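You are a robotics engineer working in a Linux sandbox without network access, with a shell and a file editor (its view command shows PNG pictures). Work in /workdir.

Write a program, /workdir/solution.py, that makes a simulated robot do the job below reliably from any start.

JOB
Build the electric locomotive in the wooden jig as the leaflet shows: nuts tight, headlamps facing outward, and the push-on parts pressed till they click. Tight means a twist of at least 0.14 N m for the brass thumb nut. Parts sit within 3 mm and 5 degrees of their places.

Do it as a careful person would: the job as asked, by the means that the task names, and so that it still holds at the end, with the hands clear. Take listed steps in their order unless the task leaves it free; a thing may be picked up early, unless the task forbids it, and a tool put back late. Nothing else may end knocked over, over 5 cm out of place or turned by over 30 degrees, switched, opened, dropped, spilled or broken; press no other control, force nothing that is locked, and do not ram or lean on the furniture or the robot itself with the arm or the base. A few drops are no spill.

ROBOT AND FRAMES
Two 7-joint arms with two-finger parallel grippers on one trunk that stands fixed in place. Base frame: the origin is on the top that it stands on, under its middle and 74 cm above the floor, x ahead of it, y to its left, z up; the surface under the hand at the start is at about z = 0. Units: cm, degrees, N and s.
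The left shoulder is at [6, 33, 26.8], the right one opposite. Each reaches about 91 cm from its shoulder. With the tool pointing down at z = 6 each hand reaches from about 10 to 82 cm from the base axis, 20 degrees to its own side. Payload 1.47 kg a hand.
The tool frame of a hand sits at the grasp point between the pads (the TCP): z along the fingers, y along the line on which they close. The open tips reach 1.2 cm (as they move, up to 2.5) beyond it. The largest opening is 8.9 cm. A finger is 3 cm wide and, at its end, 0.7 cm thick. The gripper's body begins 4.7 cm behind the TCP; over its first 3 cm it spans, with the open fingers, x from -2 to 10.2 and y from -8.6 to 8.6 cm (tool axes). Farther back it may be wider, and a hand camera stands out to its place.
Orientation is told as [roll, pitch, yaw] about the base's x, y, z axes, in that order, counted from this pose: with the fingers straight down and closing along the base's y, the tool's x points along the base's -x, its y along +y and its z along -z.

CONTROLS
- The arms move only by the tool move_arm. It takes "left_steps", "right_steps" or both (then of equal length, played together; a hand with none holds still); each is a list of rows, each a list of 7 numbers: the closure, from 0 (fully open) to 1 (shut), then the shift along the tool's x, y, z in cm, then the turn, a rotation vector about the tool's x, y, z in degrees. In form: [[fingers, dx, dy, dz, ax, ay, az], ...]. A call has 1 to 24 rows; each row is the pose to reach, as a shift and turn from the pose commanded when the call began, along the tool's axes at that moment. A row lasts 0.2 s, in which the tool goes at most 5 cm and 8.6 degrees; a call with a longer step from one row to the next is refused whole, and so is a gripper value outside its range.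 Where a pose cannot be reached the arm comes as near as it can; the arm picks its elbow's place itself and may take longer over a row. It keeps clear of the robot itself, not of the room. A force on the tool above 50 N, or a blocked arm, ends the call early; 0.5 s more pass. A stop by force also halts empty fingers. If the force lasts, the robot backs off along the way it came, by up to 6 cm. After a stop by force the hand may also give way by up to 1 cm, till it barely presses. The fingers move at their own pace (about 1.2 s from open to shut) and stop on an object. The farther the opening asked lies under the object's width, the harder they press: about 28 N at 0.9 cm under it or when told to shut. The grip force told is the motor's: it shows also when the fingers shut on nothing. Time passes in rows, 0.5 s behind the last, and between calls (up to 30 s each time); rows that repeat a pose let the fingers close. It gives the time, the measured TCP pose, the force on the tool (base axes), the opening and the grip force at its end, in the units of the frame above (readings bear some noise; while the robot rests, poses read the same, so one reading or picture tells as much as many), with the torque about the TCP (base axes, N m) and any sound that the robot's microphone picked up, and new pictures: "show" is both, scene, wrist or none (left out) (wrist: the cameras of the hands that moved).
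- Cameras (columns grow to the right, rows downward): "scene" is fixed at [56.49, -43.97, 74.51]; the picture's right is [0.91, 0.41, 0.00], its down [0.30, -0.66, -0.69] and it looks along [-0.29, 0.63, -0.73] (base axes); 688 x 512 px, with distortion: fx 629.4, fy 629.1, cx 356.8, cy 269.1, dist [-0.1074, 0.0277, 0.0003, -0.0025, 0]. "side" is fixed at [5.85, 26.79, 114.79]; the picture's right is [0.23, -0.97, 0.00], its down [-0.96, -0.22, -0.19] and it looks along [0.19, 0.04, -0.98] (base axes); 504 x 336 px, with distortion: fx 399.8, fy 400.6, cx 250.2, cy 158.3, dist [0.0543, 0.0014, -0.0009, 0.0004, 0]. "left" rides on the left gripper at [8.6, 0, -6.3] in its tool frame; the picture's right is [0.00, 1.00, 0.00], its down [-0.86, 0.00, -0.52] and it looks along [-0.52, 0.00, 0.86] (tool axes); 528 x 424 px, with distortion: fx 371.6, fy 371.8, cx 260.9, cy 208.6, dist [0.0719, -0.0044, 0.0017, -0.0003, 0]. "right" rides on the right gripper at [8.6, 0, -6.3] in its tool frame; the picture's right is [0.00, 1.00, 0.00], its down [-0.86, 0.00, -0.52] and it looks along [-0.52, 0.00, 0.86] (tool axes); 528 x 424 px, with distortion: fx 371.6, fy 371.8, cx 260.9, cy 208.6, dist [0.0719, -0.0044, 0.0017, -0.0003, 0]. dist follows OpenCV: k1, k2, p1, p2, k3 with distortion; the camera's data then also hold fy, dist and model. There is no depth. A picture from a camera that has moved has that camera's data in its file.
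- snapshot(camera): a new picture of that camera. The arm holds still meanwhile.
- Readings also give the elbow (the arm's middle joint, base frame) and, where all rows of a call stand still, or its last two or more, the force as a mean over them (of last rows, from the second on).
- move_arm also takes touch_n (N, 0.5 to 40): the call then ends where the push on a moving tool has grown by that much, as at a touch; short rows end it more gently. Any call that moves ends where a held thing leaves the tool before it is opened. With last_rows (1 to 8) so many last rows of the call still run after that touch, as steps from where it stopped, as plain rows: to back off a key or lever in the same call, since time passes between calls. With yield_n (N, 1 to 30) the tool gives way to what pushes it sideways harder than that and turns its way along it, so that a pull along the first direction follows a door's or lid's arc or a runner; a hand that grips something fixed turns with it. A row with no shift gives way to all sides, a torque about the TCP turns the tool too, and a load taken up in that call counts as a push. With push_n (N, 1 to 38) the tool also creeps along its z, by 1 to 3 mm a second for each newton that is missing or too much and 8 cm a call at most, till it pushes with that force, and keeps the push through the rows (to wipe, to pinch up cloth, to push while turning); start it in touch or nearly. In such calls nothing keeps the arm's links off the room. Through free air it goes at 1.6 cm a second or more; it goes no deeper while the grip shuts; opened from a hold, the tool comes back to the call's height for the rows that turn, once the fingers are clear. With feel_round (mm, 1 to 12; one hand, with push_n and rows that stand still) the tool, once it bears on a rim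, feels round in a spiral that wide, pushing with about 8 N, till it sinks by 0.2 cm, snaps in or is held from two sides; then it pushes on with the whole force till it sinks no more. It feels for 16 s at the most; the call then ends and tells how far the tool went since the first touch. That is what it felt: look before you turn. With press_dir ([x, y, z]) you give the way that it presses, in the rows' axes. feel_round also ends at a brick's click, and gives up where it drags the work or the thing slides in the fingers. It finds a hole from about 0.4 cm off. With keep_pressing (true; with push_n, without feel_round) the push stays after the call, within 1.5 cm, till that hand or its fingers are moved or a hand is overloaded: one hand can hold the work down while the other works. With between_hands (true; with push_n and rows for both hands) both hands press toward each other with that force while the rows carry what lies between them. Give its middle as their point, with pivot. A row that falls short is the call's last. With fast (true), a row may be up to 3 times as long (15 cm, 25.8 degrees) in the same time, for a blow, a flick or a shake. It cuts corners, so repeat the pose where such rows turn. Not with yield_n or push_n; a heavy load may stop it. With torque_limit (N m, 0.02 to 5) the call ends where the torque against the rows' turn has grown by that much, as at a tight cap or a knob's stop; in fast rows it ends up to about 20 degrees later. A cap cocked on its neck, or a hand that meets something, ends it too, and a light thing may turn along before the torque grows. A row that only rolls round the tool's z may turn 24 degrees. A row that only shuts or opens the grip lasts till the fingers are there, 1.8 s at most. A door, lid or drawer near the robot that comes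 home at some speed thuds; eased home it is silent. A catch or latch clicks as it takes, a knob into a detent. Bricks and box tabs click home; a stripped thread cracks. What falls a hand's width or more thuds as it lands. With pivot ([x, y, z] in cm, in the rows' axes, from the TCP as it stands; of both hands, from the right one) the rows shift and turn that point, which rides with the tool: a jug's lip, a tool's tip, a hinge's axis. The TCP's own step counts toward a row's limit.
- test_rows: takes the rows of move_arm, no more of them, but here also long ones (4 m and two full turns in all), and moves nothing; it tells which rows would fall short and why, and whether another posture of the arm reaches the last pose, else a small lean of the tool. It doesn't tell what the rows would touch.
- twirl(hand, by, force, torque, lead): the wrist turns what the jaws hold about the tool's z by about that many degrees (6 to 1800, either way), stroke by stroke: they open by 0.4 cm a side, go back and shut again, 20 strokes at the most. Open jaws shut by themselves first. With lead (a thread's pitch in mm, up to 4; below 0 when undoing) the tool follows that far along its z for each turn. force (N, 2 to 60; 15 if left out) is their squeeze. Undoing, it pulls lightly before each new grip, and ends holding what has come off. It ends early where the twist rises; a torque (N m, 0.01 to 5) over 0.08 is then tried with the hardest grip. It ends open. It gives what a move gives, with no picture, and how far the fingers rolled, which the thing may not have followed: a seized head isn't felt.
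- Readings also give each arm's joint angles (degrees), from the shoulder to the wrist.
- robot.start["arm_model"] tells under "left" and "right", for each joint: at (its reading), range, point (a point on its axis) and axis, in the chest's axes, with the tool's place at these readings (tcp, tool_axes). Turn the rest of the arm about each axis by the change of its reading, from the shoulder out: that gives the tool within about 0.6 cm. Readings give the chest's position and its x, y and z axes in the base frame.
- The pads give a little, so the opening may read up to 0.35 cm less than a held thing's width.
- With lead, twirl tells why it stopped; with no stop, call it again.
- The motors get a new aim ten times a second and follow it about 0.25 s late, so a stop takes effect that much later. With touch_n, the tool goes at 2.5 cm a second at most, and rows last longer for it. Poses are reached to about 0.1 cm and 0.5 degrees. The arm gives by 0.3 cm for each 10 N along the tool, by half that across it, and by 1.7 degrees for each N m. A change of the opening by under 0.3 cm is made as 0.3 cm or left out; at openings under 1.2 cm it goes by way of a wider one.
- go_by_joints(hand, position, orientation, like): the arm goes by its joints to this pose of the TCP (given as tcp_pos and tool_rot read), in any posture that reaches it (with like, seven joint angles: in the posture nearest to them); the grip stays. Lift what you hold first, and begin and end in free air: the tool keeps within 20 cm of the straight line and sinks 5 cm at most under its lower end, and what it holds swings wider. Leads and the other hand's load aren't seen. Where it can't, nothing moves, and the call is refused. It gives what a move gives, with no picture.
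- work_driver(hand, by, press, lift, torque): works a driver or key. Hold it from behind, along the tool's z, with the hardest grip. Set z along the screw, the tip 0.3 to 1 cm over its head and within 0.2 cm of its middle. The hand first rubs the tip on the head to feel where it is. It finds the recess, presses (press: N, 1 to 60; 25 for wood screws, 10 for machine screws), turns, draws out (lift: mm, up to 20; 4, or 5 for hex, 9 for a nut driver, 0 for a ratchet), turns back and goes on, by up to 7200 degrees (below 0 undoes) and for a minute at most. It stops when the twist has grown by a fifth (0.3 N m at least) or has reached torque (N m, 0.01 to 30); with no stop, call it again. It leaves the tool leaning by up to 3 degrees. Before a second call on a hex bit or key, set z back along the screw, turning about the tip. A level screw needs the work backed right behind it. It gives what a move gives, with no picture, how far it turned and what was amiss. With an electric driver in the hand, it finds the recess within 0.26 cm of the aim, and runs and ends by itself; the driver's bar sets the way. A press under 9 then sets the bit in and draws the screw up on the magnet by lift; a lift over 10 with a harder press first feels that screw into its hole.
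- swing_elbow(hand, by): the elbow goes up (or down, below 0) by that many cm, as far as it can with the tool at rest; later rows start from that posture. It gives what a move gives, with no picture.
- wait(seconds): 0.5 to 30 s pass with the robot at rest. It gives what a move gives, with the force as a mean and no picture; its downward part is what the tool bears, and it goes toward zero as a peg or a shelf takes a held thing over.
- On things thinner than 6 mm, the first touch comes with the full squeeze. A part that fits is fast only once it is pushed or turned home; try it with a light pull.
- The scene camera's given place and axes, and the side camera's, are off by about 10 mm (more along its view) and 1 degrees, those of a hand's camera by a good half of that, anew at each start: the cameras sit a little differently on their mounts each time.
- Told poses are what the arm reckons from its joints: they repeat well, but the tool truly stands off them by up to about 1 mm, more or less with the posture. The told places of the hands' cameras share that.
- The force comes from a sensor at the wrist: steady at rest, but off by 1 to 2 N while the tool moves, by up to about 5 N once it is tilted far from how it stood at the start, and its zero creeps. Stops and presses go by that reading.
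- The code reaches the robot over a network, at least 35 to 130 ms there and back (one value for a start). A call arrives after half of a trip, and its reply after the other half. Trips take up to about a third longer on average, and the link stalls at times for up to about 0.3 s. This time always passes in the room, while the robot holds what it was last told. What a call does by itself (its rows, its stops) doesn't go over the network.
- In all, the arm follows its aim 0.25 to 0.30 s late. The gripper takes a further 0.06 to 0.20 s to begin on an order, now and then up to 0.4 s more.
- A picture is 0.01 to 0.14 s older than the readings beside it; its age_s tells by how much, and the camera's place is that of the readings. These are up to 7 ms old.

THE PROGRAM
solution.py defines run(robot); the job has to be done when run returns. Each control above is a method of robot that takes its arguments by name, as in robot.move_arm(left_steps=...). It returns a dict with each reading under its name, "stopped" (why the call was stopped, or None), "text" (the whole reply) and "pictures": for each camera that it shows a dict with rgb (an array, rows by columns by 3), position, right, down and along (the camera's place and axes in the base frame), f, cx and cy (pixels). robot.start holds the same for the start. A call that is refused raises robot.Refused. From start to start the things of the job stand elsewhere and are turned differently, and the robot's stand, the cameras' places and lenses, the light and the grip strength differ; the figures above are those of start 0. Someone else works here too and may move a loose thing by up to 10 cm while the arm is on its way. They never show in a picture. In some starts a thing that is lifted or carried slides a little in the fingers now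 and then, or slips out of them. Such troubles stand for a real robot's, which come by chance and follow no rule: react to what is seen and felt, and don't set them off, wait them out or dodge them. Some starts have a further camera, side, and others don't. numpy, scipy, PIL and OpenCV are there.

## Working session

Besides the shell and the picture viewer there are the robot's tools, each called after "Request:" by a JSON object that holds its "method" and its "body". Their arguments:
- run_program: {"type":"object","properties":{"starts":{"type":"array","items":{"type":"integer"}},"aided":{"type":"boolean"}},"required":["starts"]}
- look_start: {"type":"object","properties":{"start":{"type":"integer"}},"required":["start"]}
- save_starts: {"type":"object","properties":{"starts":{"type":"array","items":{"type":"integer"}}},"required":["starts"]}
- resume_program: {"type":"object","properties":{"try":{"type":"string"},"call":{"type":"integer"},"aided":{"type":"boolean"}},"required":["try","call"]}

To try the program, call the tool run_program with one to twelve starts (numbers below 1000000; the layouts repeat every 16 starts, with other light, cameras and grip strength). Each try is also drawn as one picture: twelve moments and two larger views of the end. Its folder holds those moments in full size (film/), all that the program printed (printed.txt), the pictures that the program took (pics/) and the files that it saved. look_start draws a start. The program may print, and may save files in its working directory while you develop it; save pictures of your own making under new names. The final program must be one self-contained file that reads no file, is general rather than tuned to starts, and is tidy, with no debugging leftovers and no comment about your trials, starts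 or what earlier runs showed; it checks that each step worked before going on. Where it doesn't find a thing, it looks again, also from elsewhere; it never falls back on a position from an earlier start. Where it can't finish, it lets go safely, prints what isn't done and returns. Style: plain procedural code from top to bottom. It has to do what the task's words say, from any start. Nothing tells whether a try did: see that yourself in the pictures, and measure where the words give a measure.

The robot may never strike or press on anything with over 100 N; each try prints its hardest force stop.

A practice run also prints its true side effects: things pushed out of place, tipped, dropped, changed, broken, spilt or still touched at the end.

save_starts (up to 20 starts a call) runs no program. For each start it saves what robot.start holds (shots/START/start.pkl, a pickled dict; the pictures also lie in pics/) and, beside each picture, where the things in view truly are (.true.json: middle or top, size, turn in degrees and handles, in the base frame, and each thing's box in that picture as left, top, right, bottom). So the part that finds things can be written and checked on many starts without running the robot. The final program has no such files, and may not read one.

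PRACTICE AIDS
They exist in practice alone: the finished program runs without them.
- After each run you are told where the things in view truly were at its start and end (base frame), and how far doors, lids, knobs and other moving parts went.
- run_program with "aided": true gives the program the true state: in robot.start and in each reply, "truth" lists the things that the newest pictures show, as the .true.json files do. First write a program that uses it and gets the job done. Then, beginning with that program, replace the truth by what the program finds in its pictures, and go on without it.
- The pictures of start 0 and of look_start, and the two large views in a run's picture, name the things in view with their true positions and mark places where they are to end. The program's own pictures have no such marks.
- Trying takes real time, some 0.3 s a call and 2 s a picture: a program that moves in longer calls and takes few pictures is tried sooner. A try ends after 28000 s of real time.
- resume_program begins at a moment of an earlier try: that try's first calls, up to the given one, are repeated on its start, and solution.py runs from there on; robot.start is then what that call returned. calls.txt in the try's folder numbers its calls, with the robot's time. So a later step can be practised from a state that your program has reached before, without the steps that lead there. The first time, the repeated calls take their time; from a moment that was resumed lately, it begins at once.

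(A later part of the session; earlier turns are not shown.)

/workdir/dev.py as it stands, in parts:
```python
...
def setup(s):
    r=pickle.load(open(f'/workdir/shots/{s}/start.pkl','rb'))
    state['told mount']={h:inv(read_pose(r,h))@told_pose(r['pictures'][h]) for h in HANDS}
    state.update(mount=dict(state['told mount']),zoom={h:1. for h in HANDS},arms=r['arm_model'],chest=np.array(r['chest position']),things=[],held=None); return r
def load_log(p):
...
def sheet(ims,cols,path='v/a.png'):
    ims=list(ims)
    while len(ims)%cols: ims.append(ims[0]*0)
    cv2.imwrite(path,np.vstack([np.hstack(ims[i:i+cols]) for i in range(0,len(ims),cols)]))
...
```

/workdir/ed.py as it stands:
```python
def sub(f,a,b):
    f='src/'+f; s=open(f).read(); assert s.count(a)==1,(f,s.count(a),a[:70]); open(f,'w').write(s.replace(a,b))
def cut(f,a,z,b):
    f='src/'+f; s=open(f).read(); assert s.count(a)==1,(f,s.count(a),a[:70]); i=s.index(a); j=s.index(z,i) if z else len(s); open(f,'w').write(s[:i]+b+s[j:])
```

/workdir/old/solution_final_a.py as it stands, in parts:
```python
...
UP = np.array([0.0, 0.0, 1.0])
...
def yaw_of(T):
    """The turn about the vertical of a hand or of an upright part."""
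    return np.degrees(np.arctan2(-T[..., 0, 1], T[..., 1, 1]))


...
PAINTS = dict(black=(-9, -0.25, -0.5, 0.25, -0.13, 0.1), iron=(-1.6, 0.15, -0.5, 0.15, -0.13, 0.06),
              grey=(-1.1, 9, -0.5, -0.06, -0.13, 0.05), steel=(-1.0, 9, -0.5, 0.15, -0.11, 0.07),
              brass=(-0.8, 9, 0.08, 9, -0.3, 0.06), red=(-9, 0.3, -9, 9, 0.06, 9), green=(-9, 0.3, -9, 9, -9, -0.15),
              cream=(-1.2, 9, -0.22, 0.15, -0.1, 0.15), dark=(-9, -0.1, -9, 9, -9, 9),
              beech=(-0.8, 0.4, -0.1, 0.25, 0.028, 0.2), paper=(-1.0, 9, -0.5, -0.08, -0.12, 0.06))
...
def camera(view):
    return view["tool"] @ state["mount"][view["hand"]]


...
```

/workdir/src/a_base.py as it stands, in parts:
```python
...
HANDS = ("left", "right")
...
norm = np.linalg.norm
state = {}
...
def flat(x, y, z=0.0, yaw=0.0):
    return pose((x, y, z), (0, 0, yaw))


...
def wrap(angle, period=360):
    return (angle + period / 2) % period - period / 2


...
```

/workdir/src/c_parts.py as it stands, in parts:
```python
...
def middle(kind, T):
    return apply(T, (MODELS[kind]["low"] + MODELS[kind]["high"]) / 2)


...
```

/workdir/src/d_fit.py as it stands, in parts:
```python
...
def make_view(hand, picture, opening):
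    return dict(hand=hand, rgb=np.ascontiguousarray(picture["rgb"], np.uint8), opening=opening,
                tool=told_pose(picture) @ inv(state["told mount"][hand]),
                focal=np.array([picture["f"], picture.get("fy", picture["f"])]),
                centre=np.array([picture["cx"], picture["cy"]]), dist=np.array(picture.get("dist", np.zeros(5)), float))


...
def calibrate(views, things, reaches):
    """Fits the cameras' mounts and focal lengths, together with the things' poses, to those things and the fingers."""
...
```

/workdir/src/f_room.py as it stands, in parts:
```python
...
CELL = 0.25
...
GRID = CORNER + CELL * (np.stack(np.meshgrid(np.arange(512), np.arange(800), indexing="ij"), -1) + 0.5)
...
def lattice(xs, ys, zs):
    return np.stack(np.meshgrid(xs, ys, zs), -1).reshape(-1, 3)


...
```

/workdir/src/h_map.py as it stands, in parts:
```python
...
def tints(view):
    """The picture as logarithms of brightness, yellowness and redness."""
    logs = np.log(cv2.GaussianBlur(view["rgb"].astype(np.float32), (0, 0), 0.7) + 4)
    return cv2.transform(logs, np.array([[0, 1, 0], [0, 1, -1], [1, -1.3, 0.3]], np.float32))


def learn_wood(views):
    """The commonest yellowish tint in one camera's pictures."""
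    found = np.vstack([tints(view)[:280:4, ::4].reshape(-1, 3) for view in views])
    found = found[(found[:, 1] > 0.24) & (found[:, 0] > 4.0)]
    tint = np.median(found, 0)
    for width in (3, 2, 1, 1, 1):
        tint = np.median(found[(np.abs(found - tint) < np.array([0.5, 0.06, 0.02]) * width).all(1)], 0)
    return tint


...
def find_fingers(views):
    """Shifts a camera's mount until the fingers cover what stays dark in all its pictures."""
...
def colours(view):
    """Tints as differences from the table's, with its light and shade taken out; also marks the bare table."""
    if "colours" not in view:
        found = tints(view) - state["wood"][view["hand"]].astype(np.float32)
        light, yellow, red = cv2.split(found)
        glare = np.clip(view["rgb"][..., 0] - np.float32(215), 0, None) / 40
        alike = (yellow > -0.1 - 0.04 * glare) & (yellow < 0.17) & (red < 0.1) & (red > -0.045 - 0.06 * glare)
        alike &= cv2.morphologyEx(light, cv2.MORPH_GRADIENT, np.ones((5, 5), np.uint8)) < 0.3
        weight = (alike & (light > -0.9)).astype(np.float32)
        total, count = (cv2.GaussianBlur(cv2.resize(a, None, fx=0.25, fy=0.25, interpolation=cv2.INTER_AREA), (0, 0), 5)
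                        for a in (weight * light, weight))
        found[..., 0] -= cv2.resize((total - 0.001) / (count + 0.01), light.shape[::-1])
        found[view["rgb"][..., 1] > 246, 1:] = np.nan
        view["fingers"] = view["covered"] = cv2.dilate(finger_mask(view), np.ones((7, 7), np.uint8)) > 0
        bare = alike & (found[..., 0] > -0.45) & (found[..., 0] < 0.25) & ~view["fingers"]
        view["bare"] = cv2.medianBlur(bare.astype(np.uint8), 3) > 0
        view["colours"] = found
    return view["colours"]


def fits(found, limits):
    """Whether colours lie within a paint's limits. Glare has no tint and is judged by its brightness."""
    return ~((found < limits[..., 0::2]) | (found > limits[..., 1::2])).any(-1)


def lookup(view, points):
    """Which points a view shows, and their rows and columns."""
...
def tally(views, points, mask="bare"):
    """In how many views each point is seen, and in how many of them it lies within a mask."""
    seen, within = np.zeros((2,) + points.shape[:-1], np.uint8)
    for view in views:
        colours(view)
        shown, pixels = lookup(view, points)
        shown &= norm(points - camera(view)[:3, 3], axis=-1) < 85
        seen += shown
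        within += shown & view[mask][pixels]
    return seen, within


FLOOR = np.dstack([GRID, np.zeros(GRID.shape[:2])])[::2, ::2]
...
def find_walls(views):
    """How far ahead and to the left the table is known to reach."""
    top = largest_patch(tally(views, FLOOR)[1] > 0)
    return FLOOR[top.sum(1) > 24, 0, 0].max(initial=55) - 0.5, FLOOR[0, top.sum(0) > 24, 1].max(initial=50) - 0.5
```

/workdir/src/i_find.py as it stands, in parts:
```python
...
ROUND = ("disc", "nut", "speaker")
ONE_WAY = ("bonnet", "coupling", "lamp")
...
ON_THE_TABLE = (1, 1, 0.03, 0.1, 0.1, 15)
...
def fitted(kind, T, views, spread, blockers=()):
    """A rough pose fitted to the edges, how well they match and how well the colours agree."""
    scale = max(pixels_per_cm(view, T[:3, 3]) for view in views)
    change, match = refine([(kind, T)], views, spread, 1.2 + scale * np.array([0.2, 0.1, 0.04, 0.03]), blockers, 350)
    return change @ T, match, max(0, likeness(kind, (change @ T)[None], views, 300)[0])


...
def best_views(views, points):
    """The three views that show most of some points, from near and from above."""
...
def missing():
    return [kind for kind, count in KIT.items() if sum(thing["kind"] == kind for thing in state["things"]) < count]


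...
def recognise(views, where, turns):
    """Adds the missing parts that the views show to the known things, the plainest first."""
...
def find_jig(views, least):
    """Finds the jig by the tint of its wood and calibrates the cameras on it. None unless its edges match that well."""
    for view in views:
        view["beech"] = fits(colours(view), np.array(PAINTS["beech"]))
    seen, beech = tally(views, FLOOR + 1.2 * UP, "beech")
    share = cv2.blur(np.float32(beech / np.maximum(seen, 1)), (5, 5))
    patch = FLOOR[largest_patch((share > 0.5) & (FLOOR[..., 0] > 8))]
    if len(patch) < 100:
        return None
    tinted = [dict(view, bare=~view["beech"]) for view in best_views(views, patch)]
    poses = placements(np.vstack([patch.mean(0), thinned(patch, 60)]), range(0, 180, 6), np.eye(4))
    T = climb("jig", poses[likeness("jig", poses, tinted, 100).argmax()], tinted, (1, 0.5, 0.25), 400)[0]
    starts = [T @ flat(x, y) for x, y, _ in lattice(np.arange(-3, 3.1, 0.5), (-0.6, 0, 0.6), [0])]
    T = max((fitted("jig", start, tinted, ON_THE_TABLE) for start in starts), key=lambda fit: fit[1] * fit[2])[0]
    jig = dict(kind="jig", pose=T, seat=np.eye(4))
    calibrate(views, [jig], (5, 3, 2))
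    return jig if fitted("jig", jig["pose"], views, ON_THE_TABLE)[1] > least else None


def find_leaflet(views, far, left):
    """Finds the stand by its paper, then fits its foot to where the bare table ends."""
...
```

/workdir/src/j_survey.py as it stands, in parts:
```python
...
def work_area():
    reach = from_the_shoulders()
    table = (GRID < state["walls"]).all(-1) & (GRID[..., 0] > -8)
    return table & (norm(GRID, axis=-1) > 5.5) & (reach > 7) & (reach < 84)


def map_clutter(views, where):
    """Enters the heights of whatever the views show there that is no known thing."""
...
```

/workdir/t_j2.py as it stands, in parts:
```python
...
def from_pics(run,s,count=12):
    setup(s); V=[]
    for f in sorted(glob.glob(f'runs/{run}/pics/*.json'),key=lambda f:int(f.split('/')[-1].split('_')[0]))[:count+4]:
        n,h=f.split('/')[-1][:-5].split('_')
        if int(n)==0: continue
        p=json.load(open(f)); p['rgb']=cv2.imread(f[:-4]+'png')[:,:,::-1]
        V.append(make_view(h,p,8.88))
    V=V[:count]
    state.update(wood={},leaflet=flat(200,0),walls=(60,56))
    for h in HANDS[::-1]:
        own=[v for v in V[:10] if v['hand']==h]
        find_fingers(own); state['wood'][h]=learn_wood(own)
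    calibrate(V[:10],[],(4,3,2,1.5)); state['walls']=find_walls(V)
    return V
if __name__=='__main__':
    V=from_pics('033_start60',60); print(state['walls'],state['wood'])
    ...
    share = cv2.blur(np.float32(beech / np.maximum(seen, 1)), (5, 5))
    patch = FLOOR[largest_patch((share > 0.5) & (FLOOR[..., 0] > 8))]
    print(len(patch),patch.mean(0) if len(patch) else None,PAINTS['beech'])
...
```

View /workdir/v/a.png

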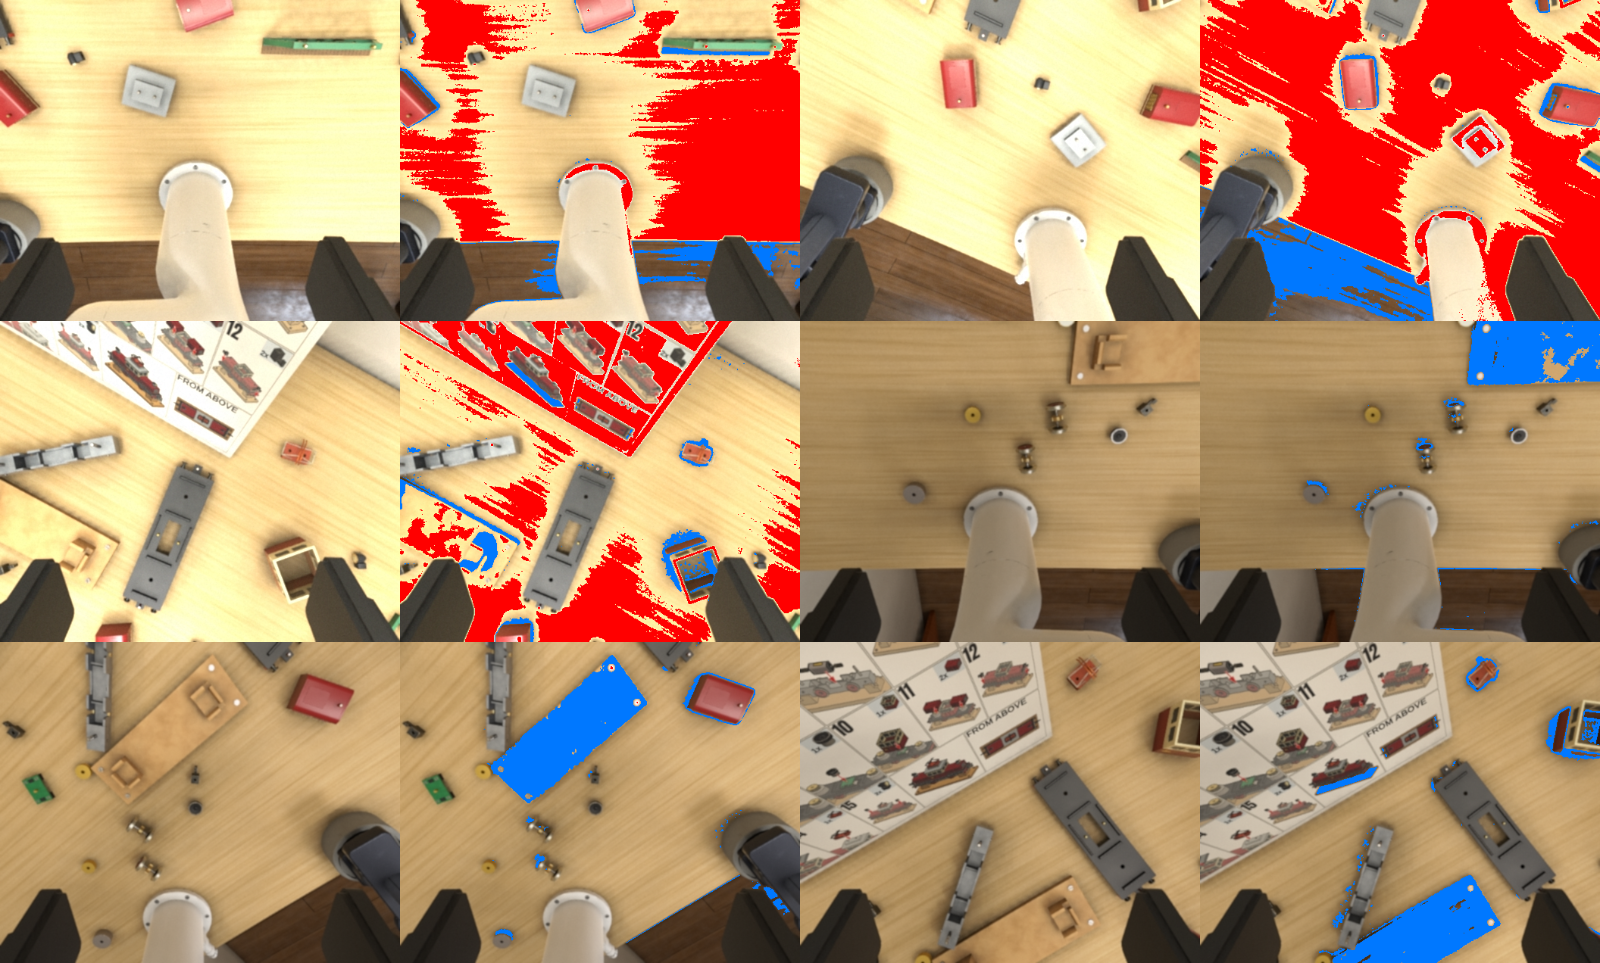

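```bash
cd /workdir; cat > t.py <<'E'
import glob,cv2,numpy as np
rows=[]
for r in sorted(glob.glob('runs/0[23][0-9]_start*')):
    n=int(r[5:8])
    if n not in (24,25,31,32,33): continue
    out=[]
    for h in ('right','left'):
        fs=sorted(glob.glob(f'{r}/pics/*_{h}.png'),key=lambda f:int(f.split('/')[-1].split('_')[0]))[1:6]
        ims=[cv2.imread(f)[:280] for f in fs]
        if ims: out.append((round(float(np.mean([(i[...,1]>246).mean() for i in ims])),2),round(float(np.mean([(i[...,2]>250).mean() for i in ims])),2),int(np.median([i[...,1] for i in ims]))))
    rows.append((max(o[2] for o in out) if out else 0,r[5:],out))
for r in sorted(rows)[::-1][:12]: print(r)
print(sorted(min(o[2] for o in r[2]) for r in rows if r[2])[:8])
E
python t.py; cat > t1.py <<'E'
exec(open('t_j2.py').read().split("if __name__")[0])
V=from_pics('033_start60',60); ims=[]
for n in (0,1,2,3,4,6):
    v=V[n]; colours(v); im=v['rgb'][:,:,::-1].copy(); raw=im.copy(); im[v['bare']]=(255,120,0)
    ims+=[cv2.resize(raw,(400,321)),cv2.resize(im,(400,321))]
sheet(ims,4)
E
python t1.py; grep -n "PAINTS" -A22 src/c_parts.py | head -40
```

```text
(221, '033_start60', [(0.25, 0.59, 221), (0.0, 0.0, 147)])
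(181, '032_start52', [(0.0, 0.18, 181), (0.0, 0.0, 134)])
(181, '031_start44', [(0.0, 0.11, 181), (0.0, 0.0, 154)])
(173, '031_start47', [(0.0, 0.04, 173), (0.0, 0.0, 155)])
(173, '031_start40', [(0.0, 0.0, 141), (0.0, 0.09, 173)])
(172, '025_start32', [(0.0, 0.08, 172), (0.0, 0.0, 141)])
(171, '024_start29', [(0.0, 0.0, 171), (0.0, 0.0, 132)])
(170, '033_start59', [(0.0, 0.02, 170), (0.0, 0.0, 146)])
(169, '032_start55', [(0.0, 0.02, 169), (0.0, 0.0, 138)])
(168, '033_start62', [(0.0, 0.01, 168), (0.0, 0.0, 148)])
(168, '024_start27', [(0.0, 0.0, 168), (0.0, 0.03, 160)])
(167, '025_start36', [(0.0, 0.01, 167), (0.0, 0.0, 133)])
[132, 132, 132, 133, 133, 134, 135, 138]
129:PAINTS = dict(black=(-9, -0.25, -0.5, 0.25, -0.13, 0.1), iron=(-1.6, 0.15, -0.5, 0.15, -0.13, 0.06),
130-              grey=(-1.1, 9, -0.5, -0.06, -0.13, 0.05), steel=(-1.0, 9, -0.5, 0.15, -0.11, 0.07),
131-              brass=(-0.8, 9, 0.08, 9, -0.3, 0.06), red=(-9, 0.3, -9, 9, 0.06, 9), green=(-9, 0.3, -9, 9, -9, -0.15),
132-              cream=(-1.2, 9, -0.22, 0.15, -0.1, 0.15), dark=(-9, -0.1, -9, 9, -9, 9),
133-              beech=(-0.8, 0.4, -0.1, 0.25, 0.028, 0.2), paper=(-1.0, 9, -0.5, -0.08, -0.12, 0.06))
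134-MODELS = {name[6:]: build_model(make(), 0.5 if name == "shape_leaflet" else 0.15)
135-          for name, make in list(globals().items()) if name.startswith("shape_")}
136-
137-
138-def middle(kind, T):
139-    return apply(T, (MODELS[kind]["low"] + MODELS[kind]["high"]) / 2)
140-
141-
142-def extent(kind):
143-    return MODELS[kind]["high"] - MODELS[kind]["low"]
```

View /workdir/v/a.png

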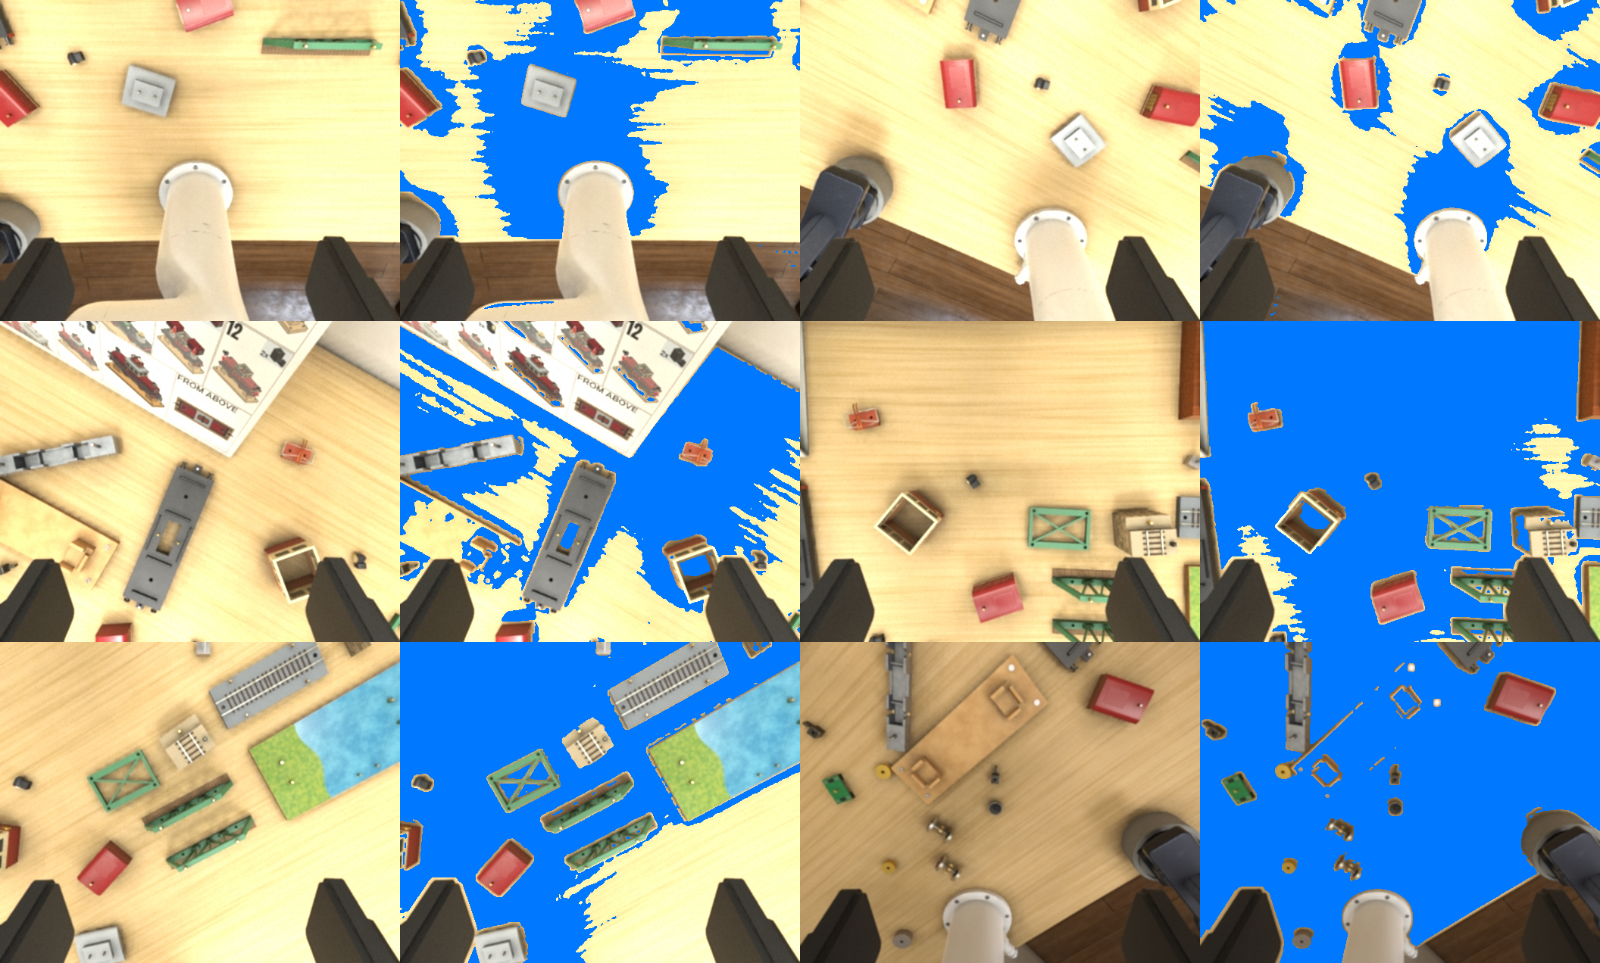

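```bash
cd /workdir; cat > t1.py <<'E'
exec(open('t_j2.py').read().split("if __name__")[0])
V=from_pics('033_start60',60)
P=np.vstack([cv2.GaussianBlur(V[0]['rgb'],(0,0),.7)[90:300,10:520].reshape(-1,3),cv2.GaussianBlur(V[3]['rgb'],(0,0),.7)[10:130,20:480].reshape(-1,3),cv2.GaussianBlur(V[1]['rgb'],(0,0),.7)[10:250,10:150].reshape(-1,3)]).astype(float)
P=P[(P[:,1]>P[:,2]*1.15)&(P[:,0]<P[:,1]*1.4)]
for b in range(100,240,10):
    m=(P[:,2]>=b)&(P[:,2]<b+10)
    if m.sum()>50:
        q=P[m]; L=np.log(q+4); print(b,m.sum(),np.median(q,0),np.percentile(q[:,0],[5,95]),np.percentile(L[:,1]-L[:,2],[5,50,95]),np.percentile(L@[1,-1.3,.3],[5,50,95]))
E
python t1.py; grep -n "colours(\|\"colours\"\|\"bare\"\|tints(\|fits(\|\"rgb\"" src/[a-y]*.py | cut -c1-170; grep -n "def edge_offsets" -A32 src/d_fit.py
```

```text
100 1861 [170. 143. 105.] [138. 194.] [0.19 0.31 0.39] [0.03 0.06 0.09]
110 2680 [201. 168. 116.] [149. 214.] [0.18 0.37 0.4 ] [0.03 0.06 0.08]
120 7935 [220. 186. 126.] [205. 233.] [0.33 0.39 0.42] [0.04 0.05 0.06]
130 18783 [238. 201. 136.] [224. 244.] [0.35 0.38 0.4 ] [0.04 0.05 0.06]
140 27240 [248. 210. 145.] [240. 254.] [0.35 0.37 0.39] [0.04 0.05 0.06]
150 22974 [254. 222. 154.] [251. 255.] [0.34 0.35 0.38] [-0.01  0.03  0.05]
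160 20206 [255. 234. 164.] [253. 255.] [0.33 0.35 0.37] [-0.06 -0.02  0.01]
170 25953 [254. 247. 175.] [253. 255.] [0.32 0.34 0.36] [-0.1  -0.07 -0.03]
180 33789 [255. 254. 184.] [238. 255.] [0.17 0.31 0.33] [-0.1  -0.09  0.03]
190 17352 [255. 255. 193.] [253. 255.] [0.24 0.27 0.29] [-0.09 -0.08 -0.07]
200 4771 [255. 255. 203.] [253. 255.] [0.2  0.22 0.24] [-0.07 -0.07 -0.06]
210 344 [255.  255.  210.5] [254. 255.] [0.18 0.19 0.19] [-0.06 -0.06 -0.05]
src/d_fit.py:11:    return dict(hand=hand, rgb=np.ascontiguousarray(picture["rgb"], np.uint8), opening=opening,
src/d_fit.py:48:    return ((pixels > margin) & (pixels < np.array(view["rgb"].shape[1::-1]) - 1 - margin)).all(-1)
src/d_fit.py:98:        image = cv2.transform(view["rgb"].astype(np.float32), mix)
src/h_map.py:5:def tints(view):
src/h_map.py:7:    logs = np.log(cv2.GaussianBlur(view["rgb"].astype(np.float32), (0, 0), 0.7) + 4)
src/h_map.py:13:    found = np.vstack([tints(view)[:280:4, ::4].reshape(-1, 3) for view in views])
src/h_map.py:23:    mask = np.zeros(view["rgb"].shape[:2], np.uint8)
src/h_map.py:39:    brightest = np.max([view["rgb"][220:-10, :, 1] for view in views], 0)
src/h_map.py:49:def colours(view):
src/h_map.py:51:    if "colours" not in view:
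src/h_map.py:52:        found = tints(view) - state["wood"][view["hand"]].astype(np.float32)
src/h_map.py:54:        glare = np.clip(view["rgb"][..., 0] - np.float32(215), 0, None) / 40
src/h_map.py:61:        found[view["rgb"][..., 1] > 246, 1:] = np.nan
src/h_map.py:64:        view["bare"] = cv2.medianBlur(bare.astype(np.uint8), 3) > 0
src/h_map.py:65:        view["colours"] = found
src/h_map.py:66:    return view["colours"]
src/h_map.py:69:def fits(found, limits):
src/h_map.py:77:    column, row = (np.rint(pixels[..., k]).astype(np.int32).clip(0, view["rgb"].shape[1 - k] - 1) for k in (0, 1))
src/h_map.py:84:def tally(views, points, mask="bare"):
src/h_map.py:88:        colours(view)
src/i_find.py:74:        found = colours(view)
src/i_find.py:79:        total += (facing * shown * (fits(found[pixels], model["limits"][i]) * 1.0 - view["bare"][pixels])).sum(1)
src/i_find.py:110:        free += [(view["bare"] | view["covered"])[(distance > 3.5 + 0.1 * scale) & (distance < 4.5 + 0.5 * scale)]]
src/i_find.py:136:        colours(view)
src/i_find.py:146:        colours(view)
src/i_find.py:238:        view["beech"] = fits(colours(view), np.array(PAINTS["beech"]))
src/j_t_lost.py:11:    shape, eye = view["rgb"].shape[:2], camera(view)[:3, 3]
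src/j_t_lost.py:32:    found, (depth, faces, limits) = colours(view), render(view, solids)
src/j_t_lost.py:33:    usual = fits(found, limits) & (faces > 0)
src/j_t_lost.py:36:    odd = cv2.morphologyEx(np.uint8(~usual & ~view["bare"]), cv2.MORPH_OPEN, np.ones((3, 3), np.uint8))
src/j_t_lost.py:46:        painted = np.any([fits(colours(view), np.array(PAINTS[paint])) for paint in paints], 0) & ~view["bare"]
104:def edge_offsets(view, points, along, reach):
105-    """Searches across edges: the distance in pixels to the likeliest step, its strength and the way across."""
106-    pixels = project(view, points)
107-    tangent = unit(project(view, points + 0.02 * along) - pixels)
108-    across = np.c_[-tangent[:, 1], tangent[:, 0]]
109-    steps = np.arange(-reach - 1.5, reach + 1.6, 0.5)
110-    line = pixels[:, None] + steps[:, None] * across[:, None]
111-    profile = sum(sample(contrast(view), line + side * tangent[:, None]) for side in (-1.2, 0, 1.2)) / 3
112-    slope = norm(profile[:, 3:] - profile[:, :-3], axis=2)
113-    before, peak, after = slope[:, :-2], slope[:, 1:-1], slope[:, 2:]
114-    spot = steps[2:-3] + 0.25 + 0.25 * (after - before) / np.maximum(2 * peak - before - after, 1e-3)
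115-    strength = peak / (profile[:, 2:-3, 0] + 45)
116-    merit = np.where((peak >= before) & (peak > after), np.minimum(strength, 0.2) * np.exp(-(spot / reach) ** 2), 0)
117-    best = np.arange(len(points)), merit.argmax(1)
118-    found = merit[best] > 0
119-    return np.where(found, spot[best], reach), strength[best] * found, across
120-
121-
122-def pixel_rates(view, points, across, frame):
123-    """Pixels that points move across their edges for each cm and degree that they move in the axes of a frame."""
124-    C = camera(view)
125-    q = apply(inv(C), points)
126-    n = across * focal(view) / q[:, 2:]
127-    rate = np.c_[n, -(n * q[:, :2]).sum(1) / q[:, 2]] @ C[:3, :3].T @ frame[:3, :3]
128-    return np.c_[rate, np.radians(np.cross(apply(inv(frame), points), rate))]
129-
130-
131-def trust(strength):
132-    return np.clip((strength - 0.03) / 0.07, 0, 1)
133-
134-
135-def solve_robustly(rates, offsets, weights, reach, stiffness, away):
136-    """The step that fits most edges, held by a spring towards where the estimate began."""
```

```bash
cd /workdir; cp -r src old/src_ctx13a; cat ed.py; sed -n 92,102p src/d_fit.py; cat > t1.py <<'E'
exec(open('t_j2.py').read().split("if __name__")[0])
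TRUE={0:(32,32),1:(22,-3),2:(32,32),3:(32,-3),4:(32,-8),5:(27,7),6:(32,2),7:(32,-8),8:(32,2),9:(32,52),10:(27,17),11:(32,2),12:(32,12),13:(32,-3),14:(32,7),15:(32,-3)}
for run in sorted(glob.glob('runs/03[23]_start*')):
    s=int(run.split('start')[1]); V=from_pics(run[5:],60); x,y=TRUE[s%16]; out=[]
    for h in HANDS:
        J=[];W=[]
        for v in V:
            if v['hand']!=h: continue
            colours(v); t=tints(v)-state['wood'][h]
            sh,px=lookup(v,lattice(np.arange(-2,2.1,.25)+x,np.arange(-4,4.1,.25)+y,[1.2])); J.append(t[px][sh])
            W.append(t[v['bare']][::50])
        J=np.vstack(J); W=np.vstack(W)
        out.append(f"{h[0]} {state['wood'][h][1]:.2f} jig y {np.percentile(J[:,1],[10,50,90]) if len(J) else ''} table y {np.percentile(W[:,1],[50,75,90])}")
    print(s,*out)
E
python t1.py
```

```text
def sub(f,a,b):
    f='src/'+f; s=open(f).read(); assert s.count(a)==1,(f,s.count(a),a[:70]); open(f,'w').write(s.replace(a,b))
def cut(f,a,z,b):
    f='src/'+f; s=open(f).read(); assert s.count(a)==1,(f,s.count(a),a[:70]); i=s.index(a); j=s.index(z,i) if z else len(s); open(f,'w').write(s[:i]+b+s[j:])


def contrast(view):
    """The picture as brightness and two strengthened colour differences."""
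    if "contrast" not in view:
        mix = np.array([[0.4, 0.45, 0.15], [1.3, -1.3, 0], [0, 0.9, -0.9]], np.float32)
        image = cv2.transform(view["rgb"].astype(np.float32), mix)
        image[..., 1:] = cv2.GaussianBlur(image[..., 1:], (0, 0), 0.7)
        view["contrast"] = image
    return view["contrast"]

48 l 0.31 jig y [0.02 0.04 0.07] table y [0.01 0.02 0.04] r 0.32 jig y  table y [-0.    0.01  0.03]
49 l 0.42 jig y [-0.    0.03  0.07] table y [0.   0.02 0.03] r 0.39 jig y [0.02 0.04 0.08] table y [-0.    0.02  0.03]
50 l 0.36 jig y [0.02 0.04 0.08] table y [0.01 0.02 0.04] r 0.37 jig y  table y [-0.    0.02  0.03]
51 l 0.38 jig y [-0.    0.02  0.08] table y [0.   0.02 0.04] r 0.41 jig y [0.03 0.04 0.06] table y [-0.    0.02  0.04]
52 l 0.39 jig y [-0.1   0.03  0.06] table y [0.   0.02 0.03] r 0.38 jig y [0.02 0.04 0.07] table y [-0.    0.01  0.03]
53 l 0.41 jig y [0.   0.02 0.05] table y [0.   0.02 0.03] r 0.37 jig y [0.03 0.05 0.07] table y [-0.    0.02  0.03]
54 l 0.41 jig y [0.   0.02 0.1 ] table y [0.   0.02 0.03] r 0.42 jig y [0.03 0.04 0.06] table y [-0.    0.02  0.03]
55 l 0.43 jig y [0.02 0.04 0.07] table y [0.   0.02 0.04] r 0.38 jig y [0.03 0.04 0.08] table y [-0.    0.02  0.03]
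56 l 0.39 jig y [0.   0.01 0.03] table y [0.   0.02 0.03] r 0.34 jig y [-0.13  0.03  0.06] table y [0.   0.02 0.04]
57 l 0.37 jig y [0.05 0.07 0.09] table y [0.   0.02 0.04] r 0.35 jig y  table y [-0.    0.01  0.03]
58 l 0.36 jig y [0.   0.04 0.08] table y [0.01 0.02 0.04] r 0.36 jig y [0.07 0.08 0.1 ] table y [-0.    0.01  0.03]
59 l 0.39 jig y [-0.    0.01  0.03] table y [0.   0.02 0.03] r 0.36 jig y [0.03 0.04 0.06] table y [0.   0.02 0.04]
60 l 0.39 jig y [0.02 0.04 0.06] table y [0.   0.02 0.03] r 0.37 jig y [0.03 0.05 0.06] table y [-0.01  0.01  0.02]
61 l 0.39 jig y [0.   0.02 0.04] table y [0.   0.02 0.03] r 0.37 jig y [0.02 0.04 0.05] table y [-0.    0.02  0.03]
62 l 0.41 jig y [0.01 0.02 0.04] table y [0.   0.02 0.03] r 0.38 jig y [0.04 0.05 0.07] table y [-0.    0.02  0.03]
63 l 0.37 jig y [-0.    0.01  0.03] table y [0.   0.02 0.03] r 0.34 jig y [0.03 0.04 0.05] table y [-0.    0.02  0.03]
```

```bash
cd /workdir; cat > e1.py <<'E'
exec(open('ed.py').read())
sub('h_map.py','''    """The commonest yellowish tint in one camera's pictures."""
    found = np.vstack([tints(view)[:280:4, ::4].reshape(-1, 3) for view in views])
''','''    """The commonest yellowish tint in one camera's pictures, where they are not burnt out."""
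    found = np.vstack([tints(view)[:280:4, ::4][~burnt(view)[:280:4, ::4, 0]] for view in views])
''')
sub('h_map.py','''def learn_wood(views):''','''def burnt(view):
    """Which channels of which pixels are too bright for the camera."""
    return view["rgb"] > 246


def learn_wood(views):''')
cut('h_map.py','''        light, yellow, red = cv2.split(found)
''','''        alike &= cv2.morph''','''        found[..., :2] += burnt(view)[..., 1:2] * np.clip(-found[..., 1:2], 0, 0.12)
        np.maximum(found[..., 2], 0, out=found[..., 2], where=burnt(view)[..., 0])
        light, yellow, red = cv2.split(found)
        alike = (yellow > -0.1) & (yellow < 0.17) & (red > -0.045) & (red < 0.1)
''')
sub('h_map.py','''        found[view["rgb"][..., 1] > 246, 1:] = np.nan
''','')
sub('h_map.py','''        view["colours"] = found
''','''        found[burnt(view)[..., 1] & ~view["bare"], 1:] = np.nan
        view["colours"] = found
''')
sub('h_map.py','''    """Tints as differences from the table's, with its light and shade taken out; also marks the bare table."""
''','''    """Tints as differences from the table's, with its light and shade taken out; also marks the bare table.

    A burnt-out channel only gives a lower bound, so it is made up towards what it would be on wood.
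    """
''')
cut('i_find.py','''    for view in views:
        view["beech"]''','''    patch = FLOOR[largest''','''    tinted = []
    for view in views:
        beech, unsure = fits(colours(view), np.array(PAINTS["beech"])), burnt(view)[..., 0]
        tinted.append(dict(view, beech=beech & ~unsure, bare=~beech, covered=view["covered"] | unsure))
    seen, beech = tally(tinted, FLOOR + 1.2 * UP, "beech")
    seen -= tally(tinted, FLOOR + 1.2 * UP, "covered")[1]
    share = cv2.blur(np.float32(beech / np.maximum(seen, 1)), (5, 5))
''')
sub('i_find.py','''[dict(view, bare=~view["beech"]) for view in best_views(views, patch)]''','best_views(tinted, patch)')
E
python e1.py; cat > t2.py <<'E'
exec(open('t_j2.py').read().split("if __name__")[0])
old={}; exec(open('old/solution_final_a.py').read(),old); old['state']=state
for run in ('033_start60','032_start52','031_start44','033_start59','032_start49'):
    V=from_pics(run,60); ims=[]; d=[]
    wood=dict(state['wood']); ow={h:old['learn_wood']([v for v in V[:10] if v['hand']==h]) for h in HANDS}
    for v in V:
        u={k:x for k,x in v.items() if k not in('colours',)}; state['wood']=ow; old['colours'](u); state['wood']=wood
        d.append((round(100*float((v['bare']&~u['bare']).mean()),1),round(100*float((~v['bare']&u['bare']).mean()),1)))
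    print(run,wood['right'],ow['right'],d)
V=from_pics('033_start60',60); ims=[]
for n in (0,1,2,3,4,6):
    v=V[n]; colours(v); im=v['rgb'][:,:,::-1].copy(); raw=im.copy(); im[v['bare']]=(255,120,0)
    ims+=[cv2.resize(raw,(400,321)),cv2.resize(im,(400,321))]
sheet(ims,4)
jig=find_jig(V,.5); print(jig and (jig['pose'][:3,3],yaw_of(jig['pose']),fitted("jig", jig["pose"], V, ON_THE_TABLE)[1:]))
E
python t2.py
```

```text
033_start60 [5.3  0.37 0.05] [5.35 0.37 0.05] [(35.0, 0.3), (48.1, 0.2), (20.9, 0.5), (4.1, 0.2), (19.0, 0.2), (0.0, 0.0), (0.0, 0.0), (0.0, 0.0), (0.0, 0.0), (0.0, 0.0), (0.0, 0.0), (0.0, 0.0)]
032_start52 [5.2  0.39 0.08] [5.22 0.38 0.08] [(0.0, 0.0), (1.3, 0.1), (0.0, 0.2), (0.0, 0.1), (6.6, 0.1), (0.0, 0.0), (0.0, 0.0), (0.0, 0.0), (0.0, 0.0), (0.0, 0.0), (0.0, 0.0), (0.0, 0.0)]
031_start44 [5.22 0.4  0.1 ] [5.23 0.4  0.1 ] [(0.0, 0.0), (0.0, 0.0), (0.0, 0.1), (0.0, 0.0), (1.9, 0.1), (0.0, 0.0), (0.0, 0.0), (0.0, 0.0), (0.0, 0.0), (0.0, 0.0), (0.0, 0.0), (0.0, 0.0)]
033_start59 [5.19 0.36 0.05] [5.19 0.36 0.05] [(0.0, 0.0), (0.0, 0.0), (0.0, 0.0), (0.0, 0.0), (0.0, 0.0), (0.0, 0.0), (0.0, 0.0), (0.0, 0.0), (0.0, 0.0), (0.0, 0.0), (0.0, 0.0), (0.0, 0.0)]
032_start49 [5.04 0.39 0.09] [5.04 0.39 0.09] [(0.0, 0.0), (0.0, 0.0), (0.0, 0.0), (0.0, 0.0), (0.0, 0.0), (0.0, 0.0), (0.0, 0.0), (0.0, 0.0), (0.0, 0.0), (0.0, 0.0), (0.0, 0.0), (0.0, 0.0)]
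(array([32.02, 12.15, -0.01]), np.float64(90.02240027053847), (np.float64(0.6643285996424706), np.float64(0.033967507794428475)))
```

View /workdir/v/a.png

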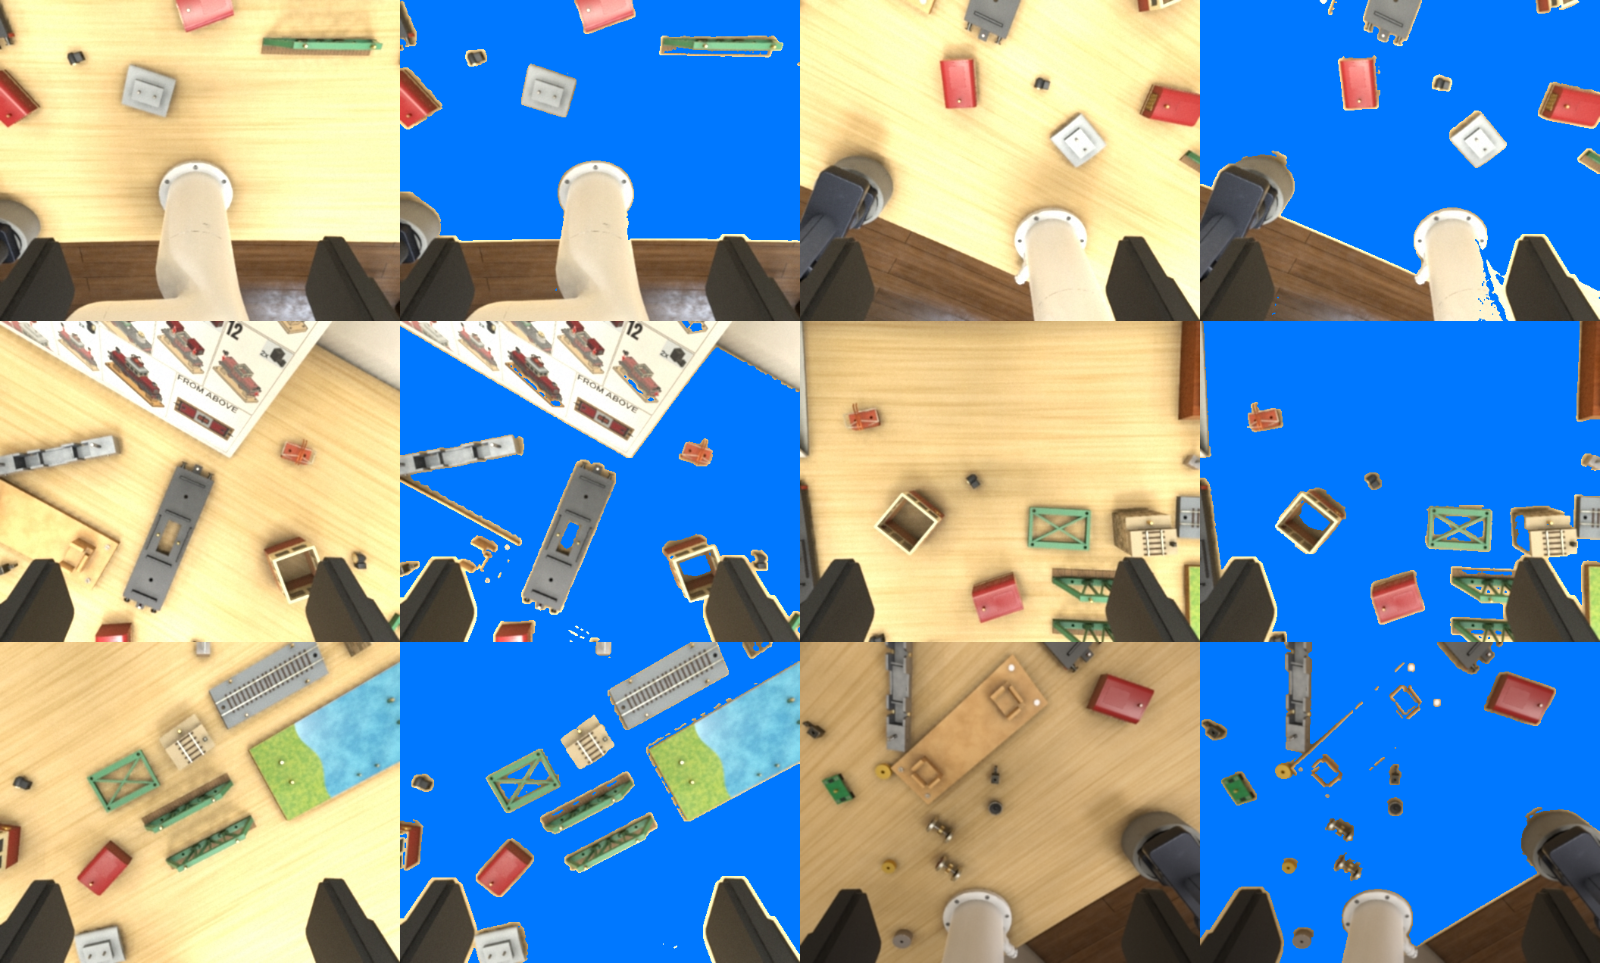

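```bash
cd /workdir; cat > t_burn.py <<'E'
exec(open('dev.py').read())
TRUE={0:(32,32),1:(22,-3),2:(32,32),3:(32,-3),4:(32,-8),5:(27,7),6:(32,2),7:(32,-8),8:(32,2),9:(32,52),10:(27,17),11:(32,2),12:(32,12),13:(32,-3),14:(32,7),15:(32,-3)}
def load(run,gains):
    setup(60); V=[]
    files=[f for f in sorted(glob.glob(f'runs/{run}/pics/*.json'),key=lambda f:int(f.split('/')[-1].split('_')[0])) if not f.split('/')[-1].startswith('000')]
    for f in files[:14]:
        n,h=f.split('/')[-1][:-5].split('_')
        p=json.load(open(f)); p['rgb']=cv2.imread(f[:-4]+'png')[:,:,::-1]
        if abs(p['position'][2]-42)>1 or (len(V)>=10 and h=='right'): break
        V.append(make_view(h,p,8.88))
    for h in gains:
        own=[v for v in V if v['hand']==h]; g=gains[h]/np.median([v['rgb'][:280,:,1] for v in own[:5]])
        for v in own: v['rgb']=np.uint8(np.clip(v['rgb']*g,0,255))
    state.update(wood={},leaflet=flat(200,0),walls=(60,56))
    for h in HANDS[::-1]:
        own=[v for v in V[:10] if v['hand']==h]
        find_fingers(own); state['wood'][h]=learn_wood(own)
    calibrate(V[:10],[],(4,3,2,1.5)); state['walls']=find_walls(V)
    return V
def whole(run,gains):
    V=load(run,gains); jig=find_jig(V,.5)
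    if not jig: return None
    state.update(things=[jig], leaflet=find_leaflet(V, *state["walls"]), clutter=np.float32(6) * work_area(), foreign=np.interp(norm(GRID - jig["pose"][:2, 3], axis=-1), (45, 70), (0, 1)))
    recognise(V, work_area(), as_laid_out); calibrate(V, state["things"], (4, 3, 2, 1.5)); map_clutter(V,work_area())
    return [dict(t) for t in state['things']],missing(),state['walls'],state['leaflet'][:2,3].copy(),int((state['clutter']>0).sum()*CELL**2)
if __name__=='__main__':
  for s in map(int,sys.argv[1:]):
    run=glob.glob(f'runs/03[23]_start{s}')[0][5:]; base=whole(run,{}); out=[f"{s} jig {base[0][0]['pose'][:2,3]-TRUE[s%16]} miss {base[1]} clutter {base[4]}"]
    for h in HANDS:
        r=whole(run,{h:221})
        if not r: out.append(f'{h}: NO JIG'); continue
        bad=[]
        for t in r[0]:
            c=[(norm(middle(t['kind'],t['pose'])-middle(b['kind'],b['pose'])),b) for b in base[0] if b['kind']==t['kind']]
            d,b=min(c,key=lambda x:x[0]) if c else (99,t)
            a=0 if t['kind'] in ROUND else abs(wrap(yaw_of(t['pose'])-yaw_of(b['pose']),360 if t['kind'] in ONE_WAY else 180))
            if d>.4 or a>8: bad.append((t['kind'],round(float(d),1),round(float(a))))
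        out.append(f"{h}: miss {r[1]} bad {bad} wall {np.subtract(r[2],base[2])} leaf {r[3]-base[3]} cl {r[4]}")
    print(' | '.join(out),flush=True)
E
export OMP_NUM_THREADS=1 OPENBLAS_NUM_THREADS=1; time (timeout 560 python t_burn.py 60 48 49 50 51 52 53 54 > o0 2>&1 & timeout 560 python t_burn.py 57 55 56 58 59 61 62 63 > o1 2>&1; wait); cat o0 o1
```

```text
60 jig [0.02 0.13] miss [] clutter 2179 | left: NO JIG | right: miss [] bad [] wall [0. 0.] leaf [0. 0.] cl 2179
48 jig [-0.03  0.07] miss [] clutter 3149 | left: NO JIG | right: miss [] bad [] wall [0. 0.] leaf [0. 0.] cl 3166
49 jig [-0.01  0.1 ] miss [] clutter 1349 | left: miss [] bad [('lamp', 0.0, 8)] wall [-0.5  0. ] leaf [-0.04 -0.28] cl 1358 | right: miss [] bad [('lamp', 0.0, 13)] wall [0. 0.] leaf [0. 0.] cl 1349
Traceback (most recent call last):
  File "/workdir/t_burn.py", line 28, in <module>
    run=glob.glob(f'runs/03[23]_start{s}')[0][5:]; base=whole(run,{}); out=[f"{s} jig {base[0][0]['pose'][:2,3]-TRUE[s%16]} miss {base[1]} clutter {base[4]}"]
                                                                                       ~~~~^^^
TypeError: 'NoneType' object is not subscriptable
57 jig [0.03 0.15] miss [] clutter 3925 | left: NO JIG | right: miss [] bad [] wall [0. 0.] leaf [0. 0.] cl 3938
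55 jig [-0.    0.13] miss [] clutter 1743 | left: miss [] bad [] wall [0. 0.] leaf [0. 0.] cl 1743 | right: miss [] bad [('lamp', 0.1, 158), ('lamp', 0.1, 17), ('coupling', 0.1, 10)] wall [0. 0.] leaf [-0.25 -0.01] cl 1750
56 jig [0.   0.18] miss [] clutter 1934 | left: miss [] bad [('lamp', 0.0, 43), ('lamp', 0.0, 24)] wall [0. 0.] leaf [0.   0.25] cl 1930 | right: miss [] bad [('lamp', 0.0, 9), ('lamp', 0.0, 54), ('bonnet', 0.0, 180)] wall [0. 0.] leaf [0. 0.] cl 1932
58 jig [-0.11  0.02] miss [] clutter 1708 | left: NO JIG | right: miss [] bad [] wall [0. 0.] leaf [0. 0.] cl 1719
59 jig [-0.03  0.12] miss [] clutter 2025 | left: miss [] bad [('lamp', 0.1, 14), ('lamp', 0.0, 57)] wall [0. 0.] leaf [ 0.23 -0.27] cl 2040 | right: miss [] bad [('lamp', 0.1, 13), ('lamp', 0.0, 39)] wall [0. 0.] leaf [-0.04 -0.5 ] cl 2030
61 jig [-0.03  0.04] miss [] clutter 1837 | left: miss [] bad [('lamp', 0.0, 11)] wall [0. 0.] leaf [0. 0.] cl 1841 | right: miss [] bad [('lamp', 0.0, 17)] wall [0. 0.] leaf [0. 0.] cl 1842
62 jig [-0.03  0.08] miss [] clutter 2130 | left: NO JIG | right: miss [] bad [('lamp', 0.0, 45), ('lamp', 0.0, 49)] wall [0. 0.] leaf [0. 0.] cl 2134
Traceback (most recent call last):
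  File "/workdir/t_burn.py", line 28, in <module>
    run=glob.glob(f'runs/03[23]_start{s}')[0][5:]; base=whole(run,{}); out=[f"{s} jig {base[0][0]['pose'][:2,3]-TRUE[s%16]} miss {base[1]} clutter {base[4]}"]
                                                                                       ~~~~^^^
TypeError: 'NoneType' object is not subscriptable
real	5m53.445s
user	8m4.165s
sys	0m7.017s
```

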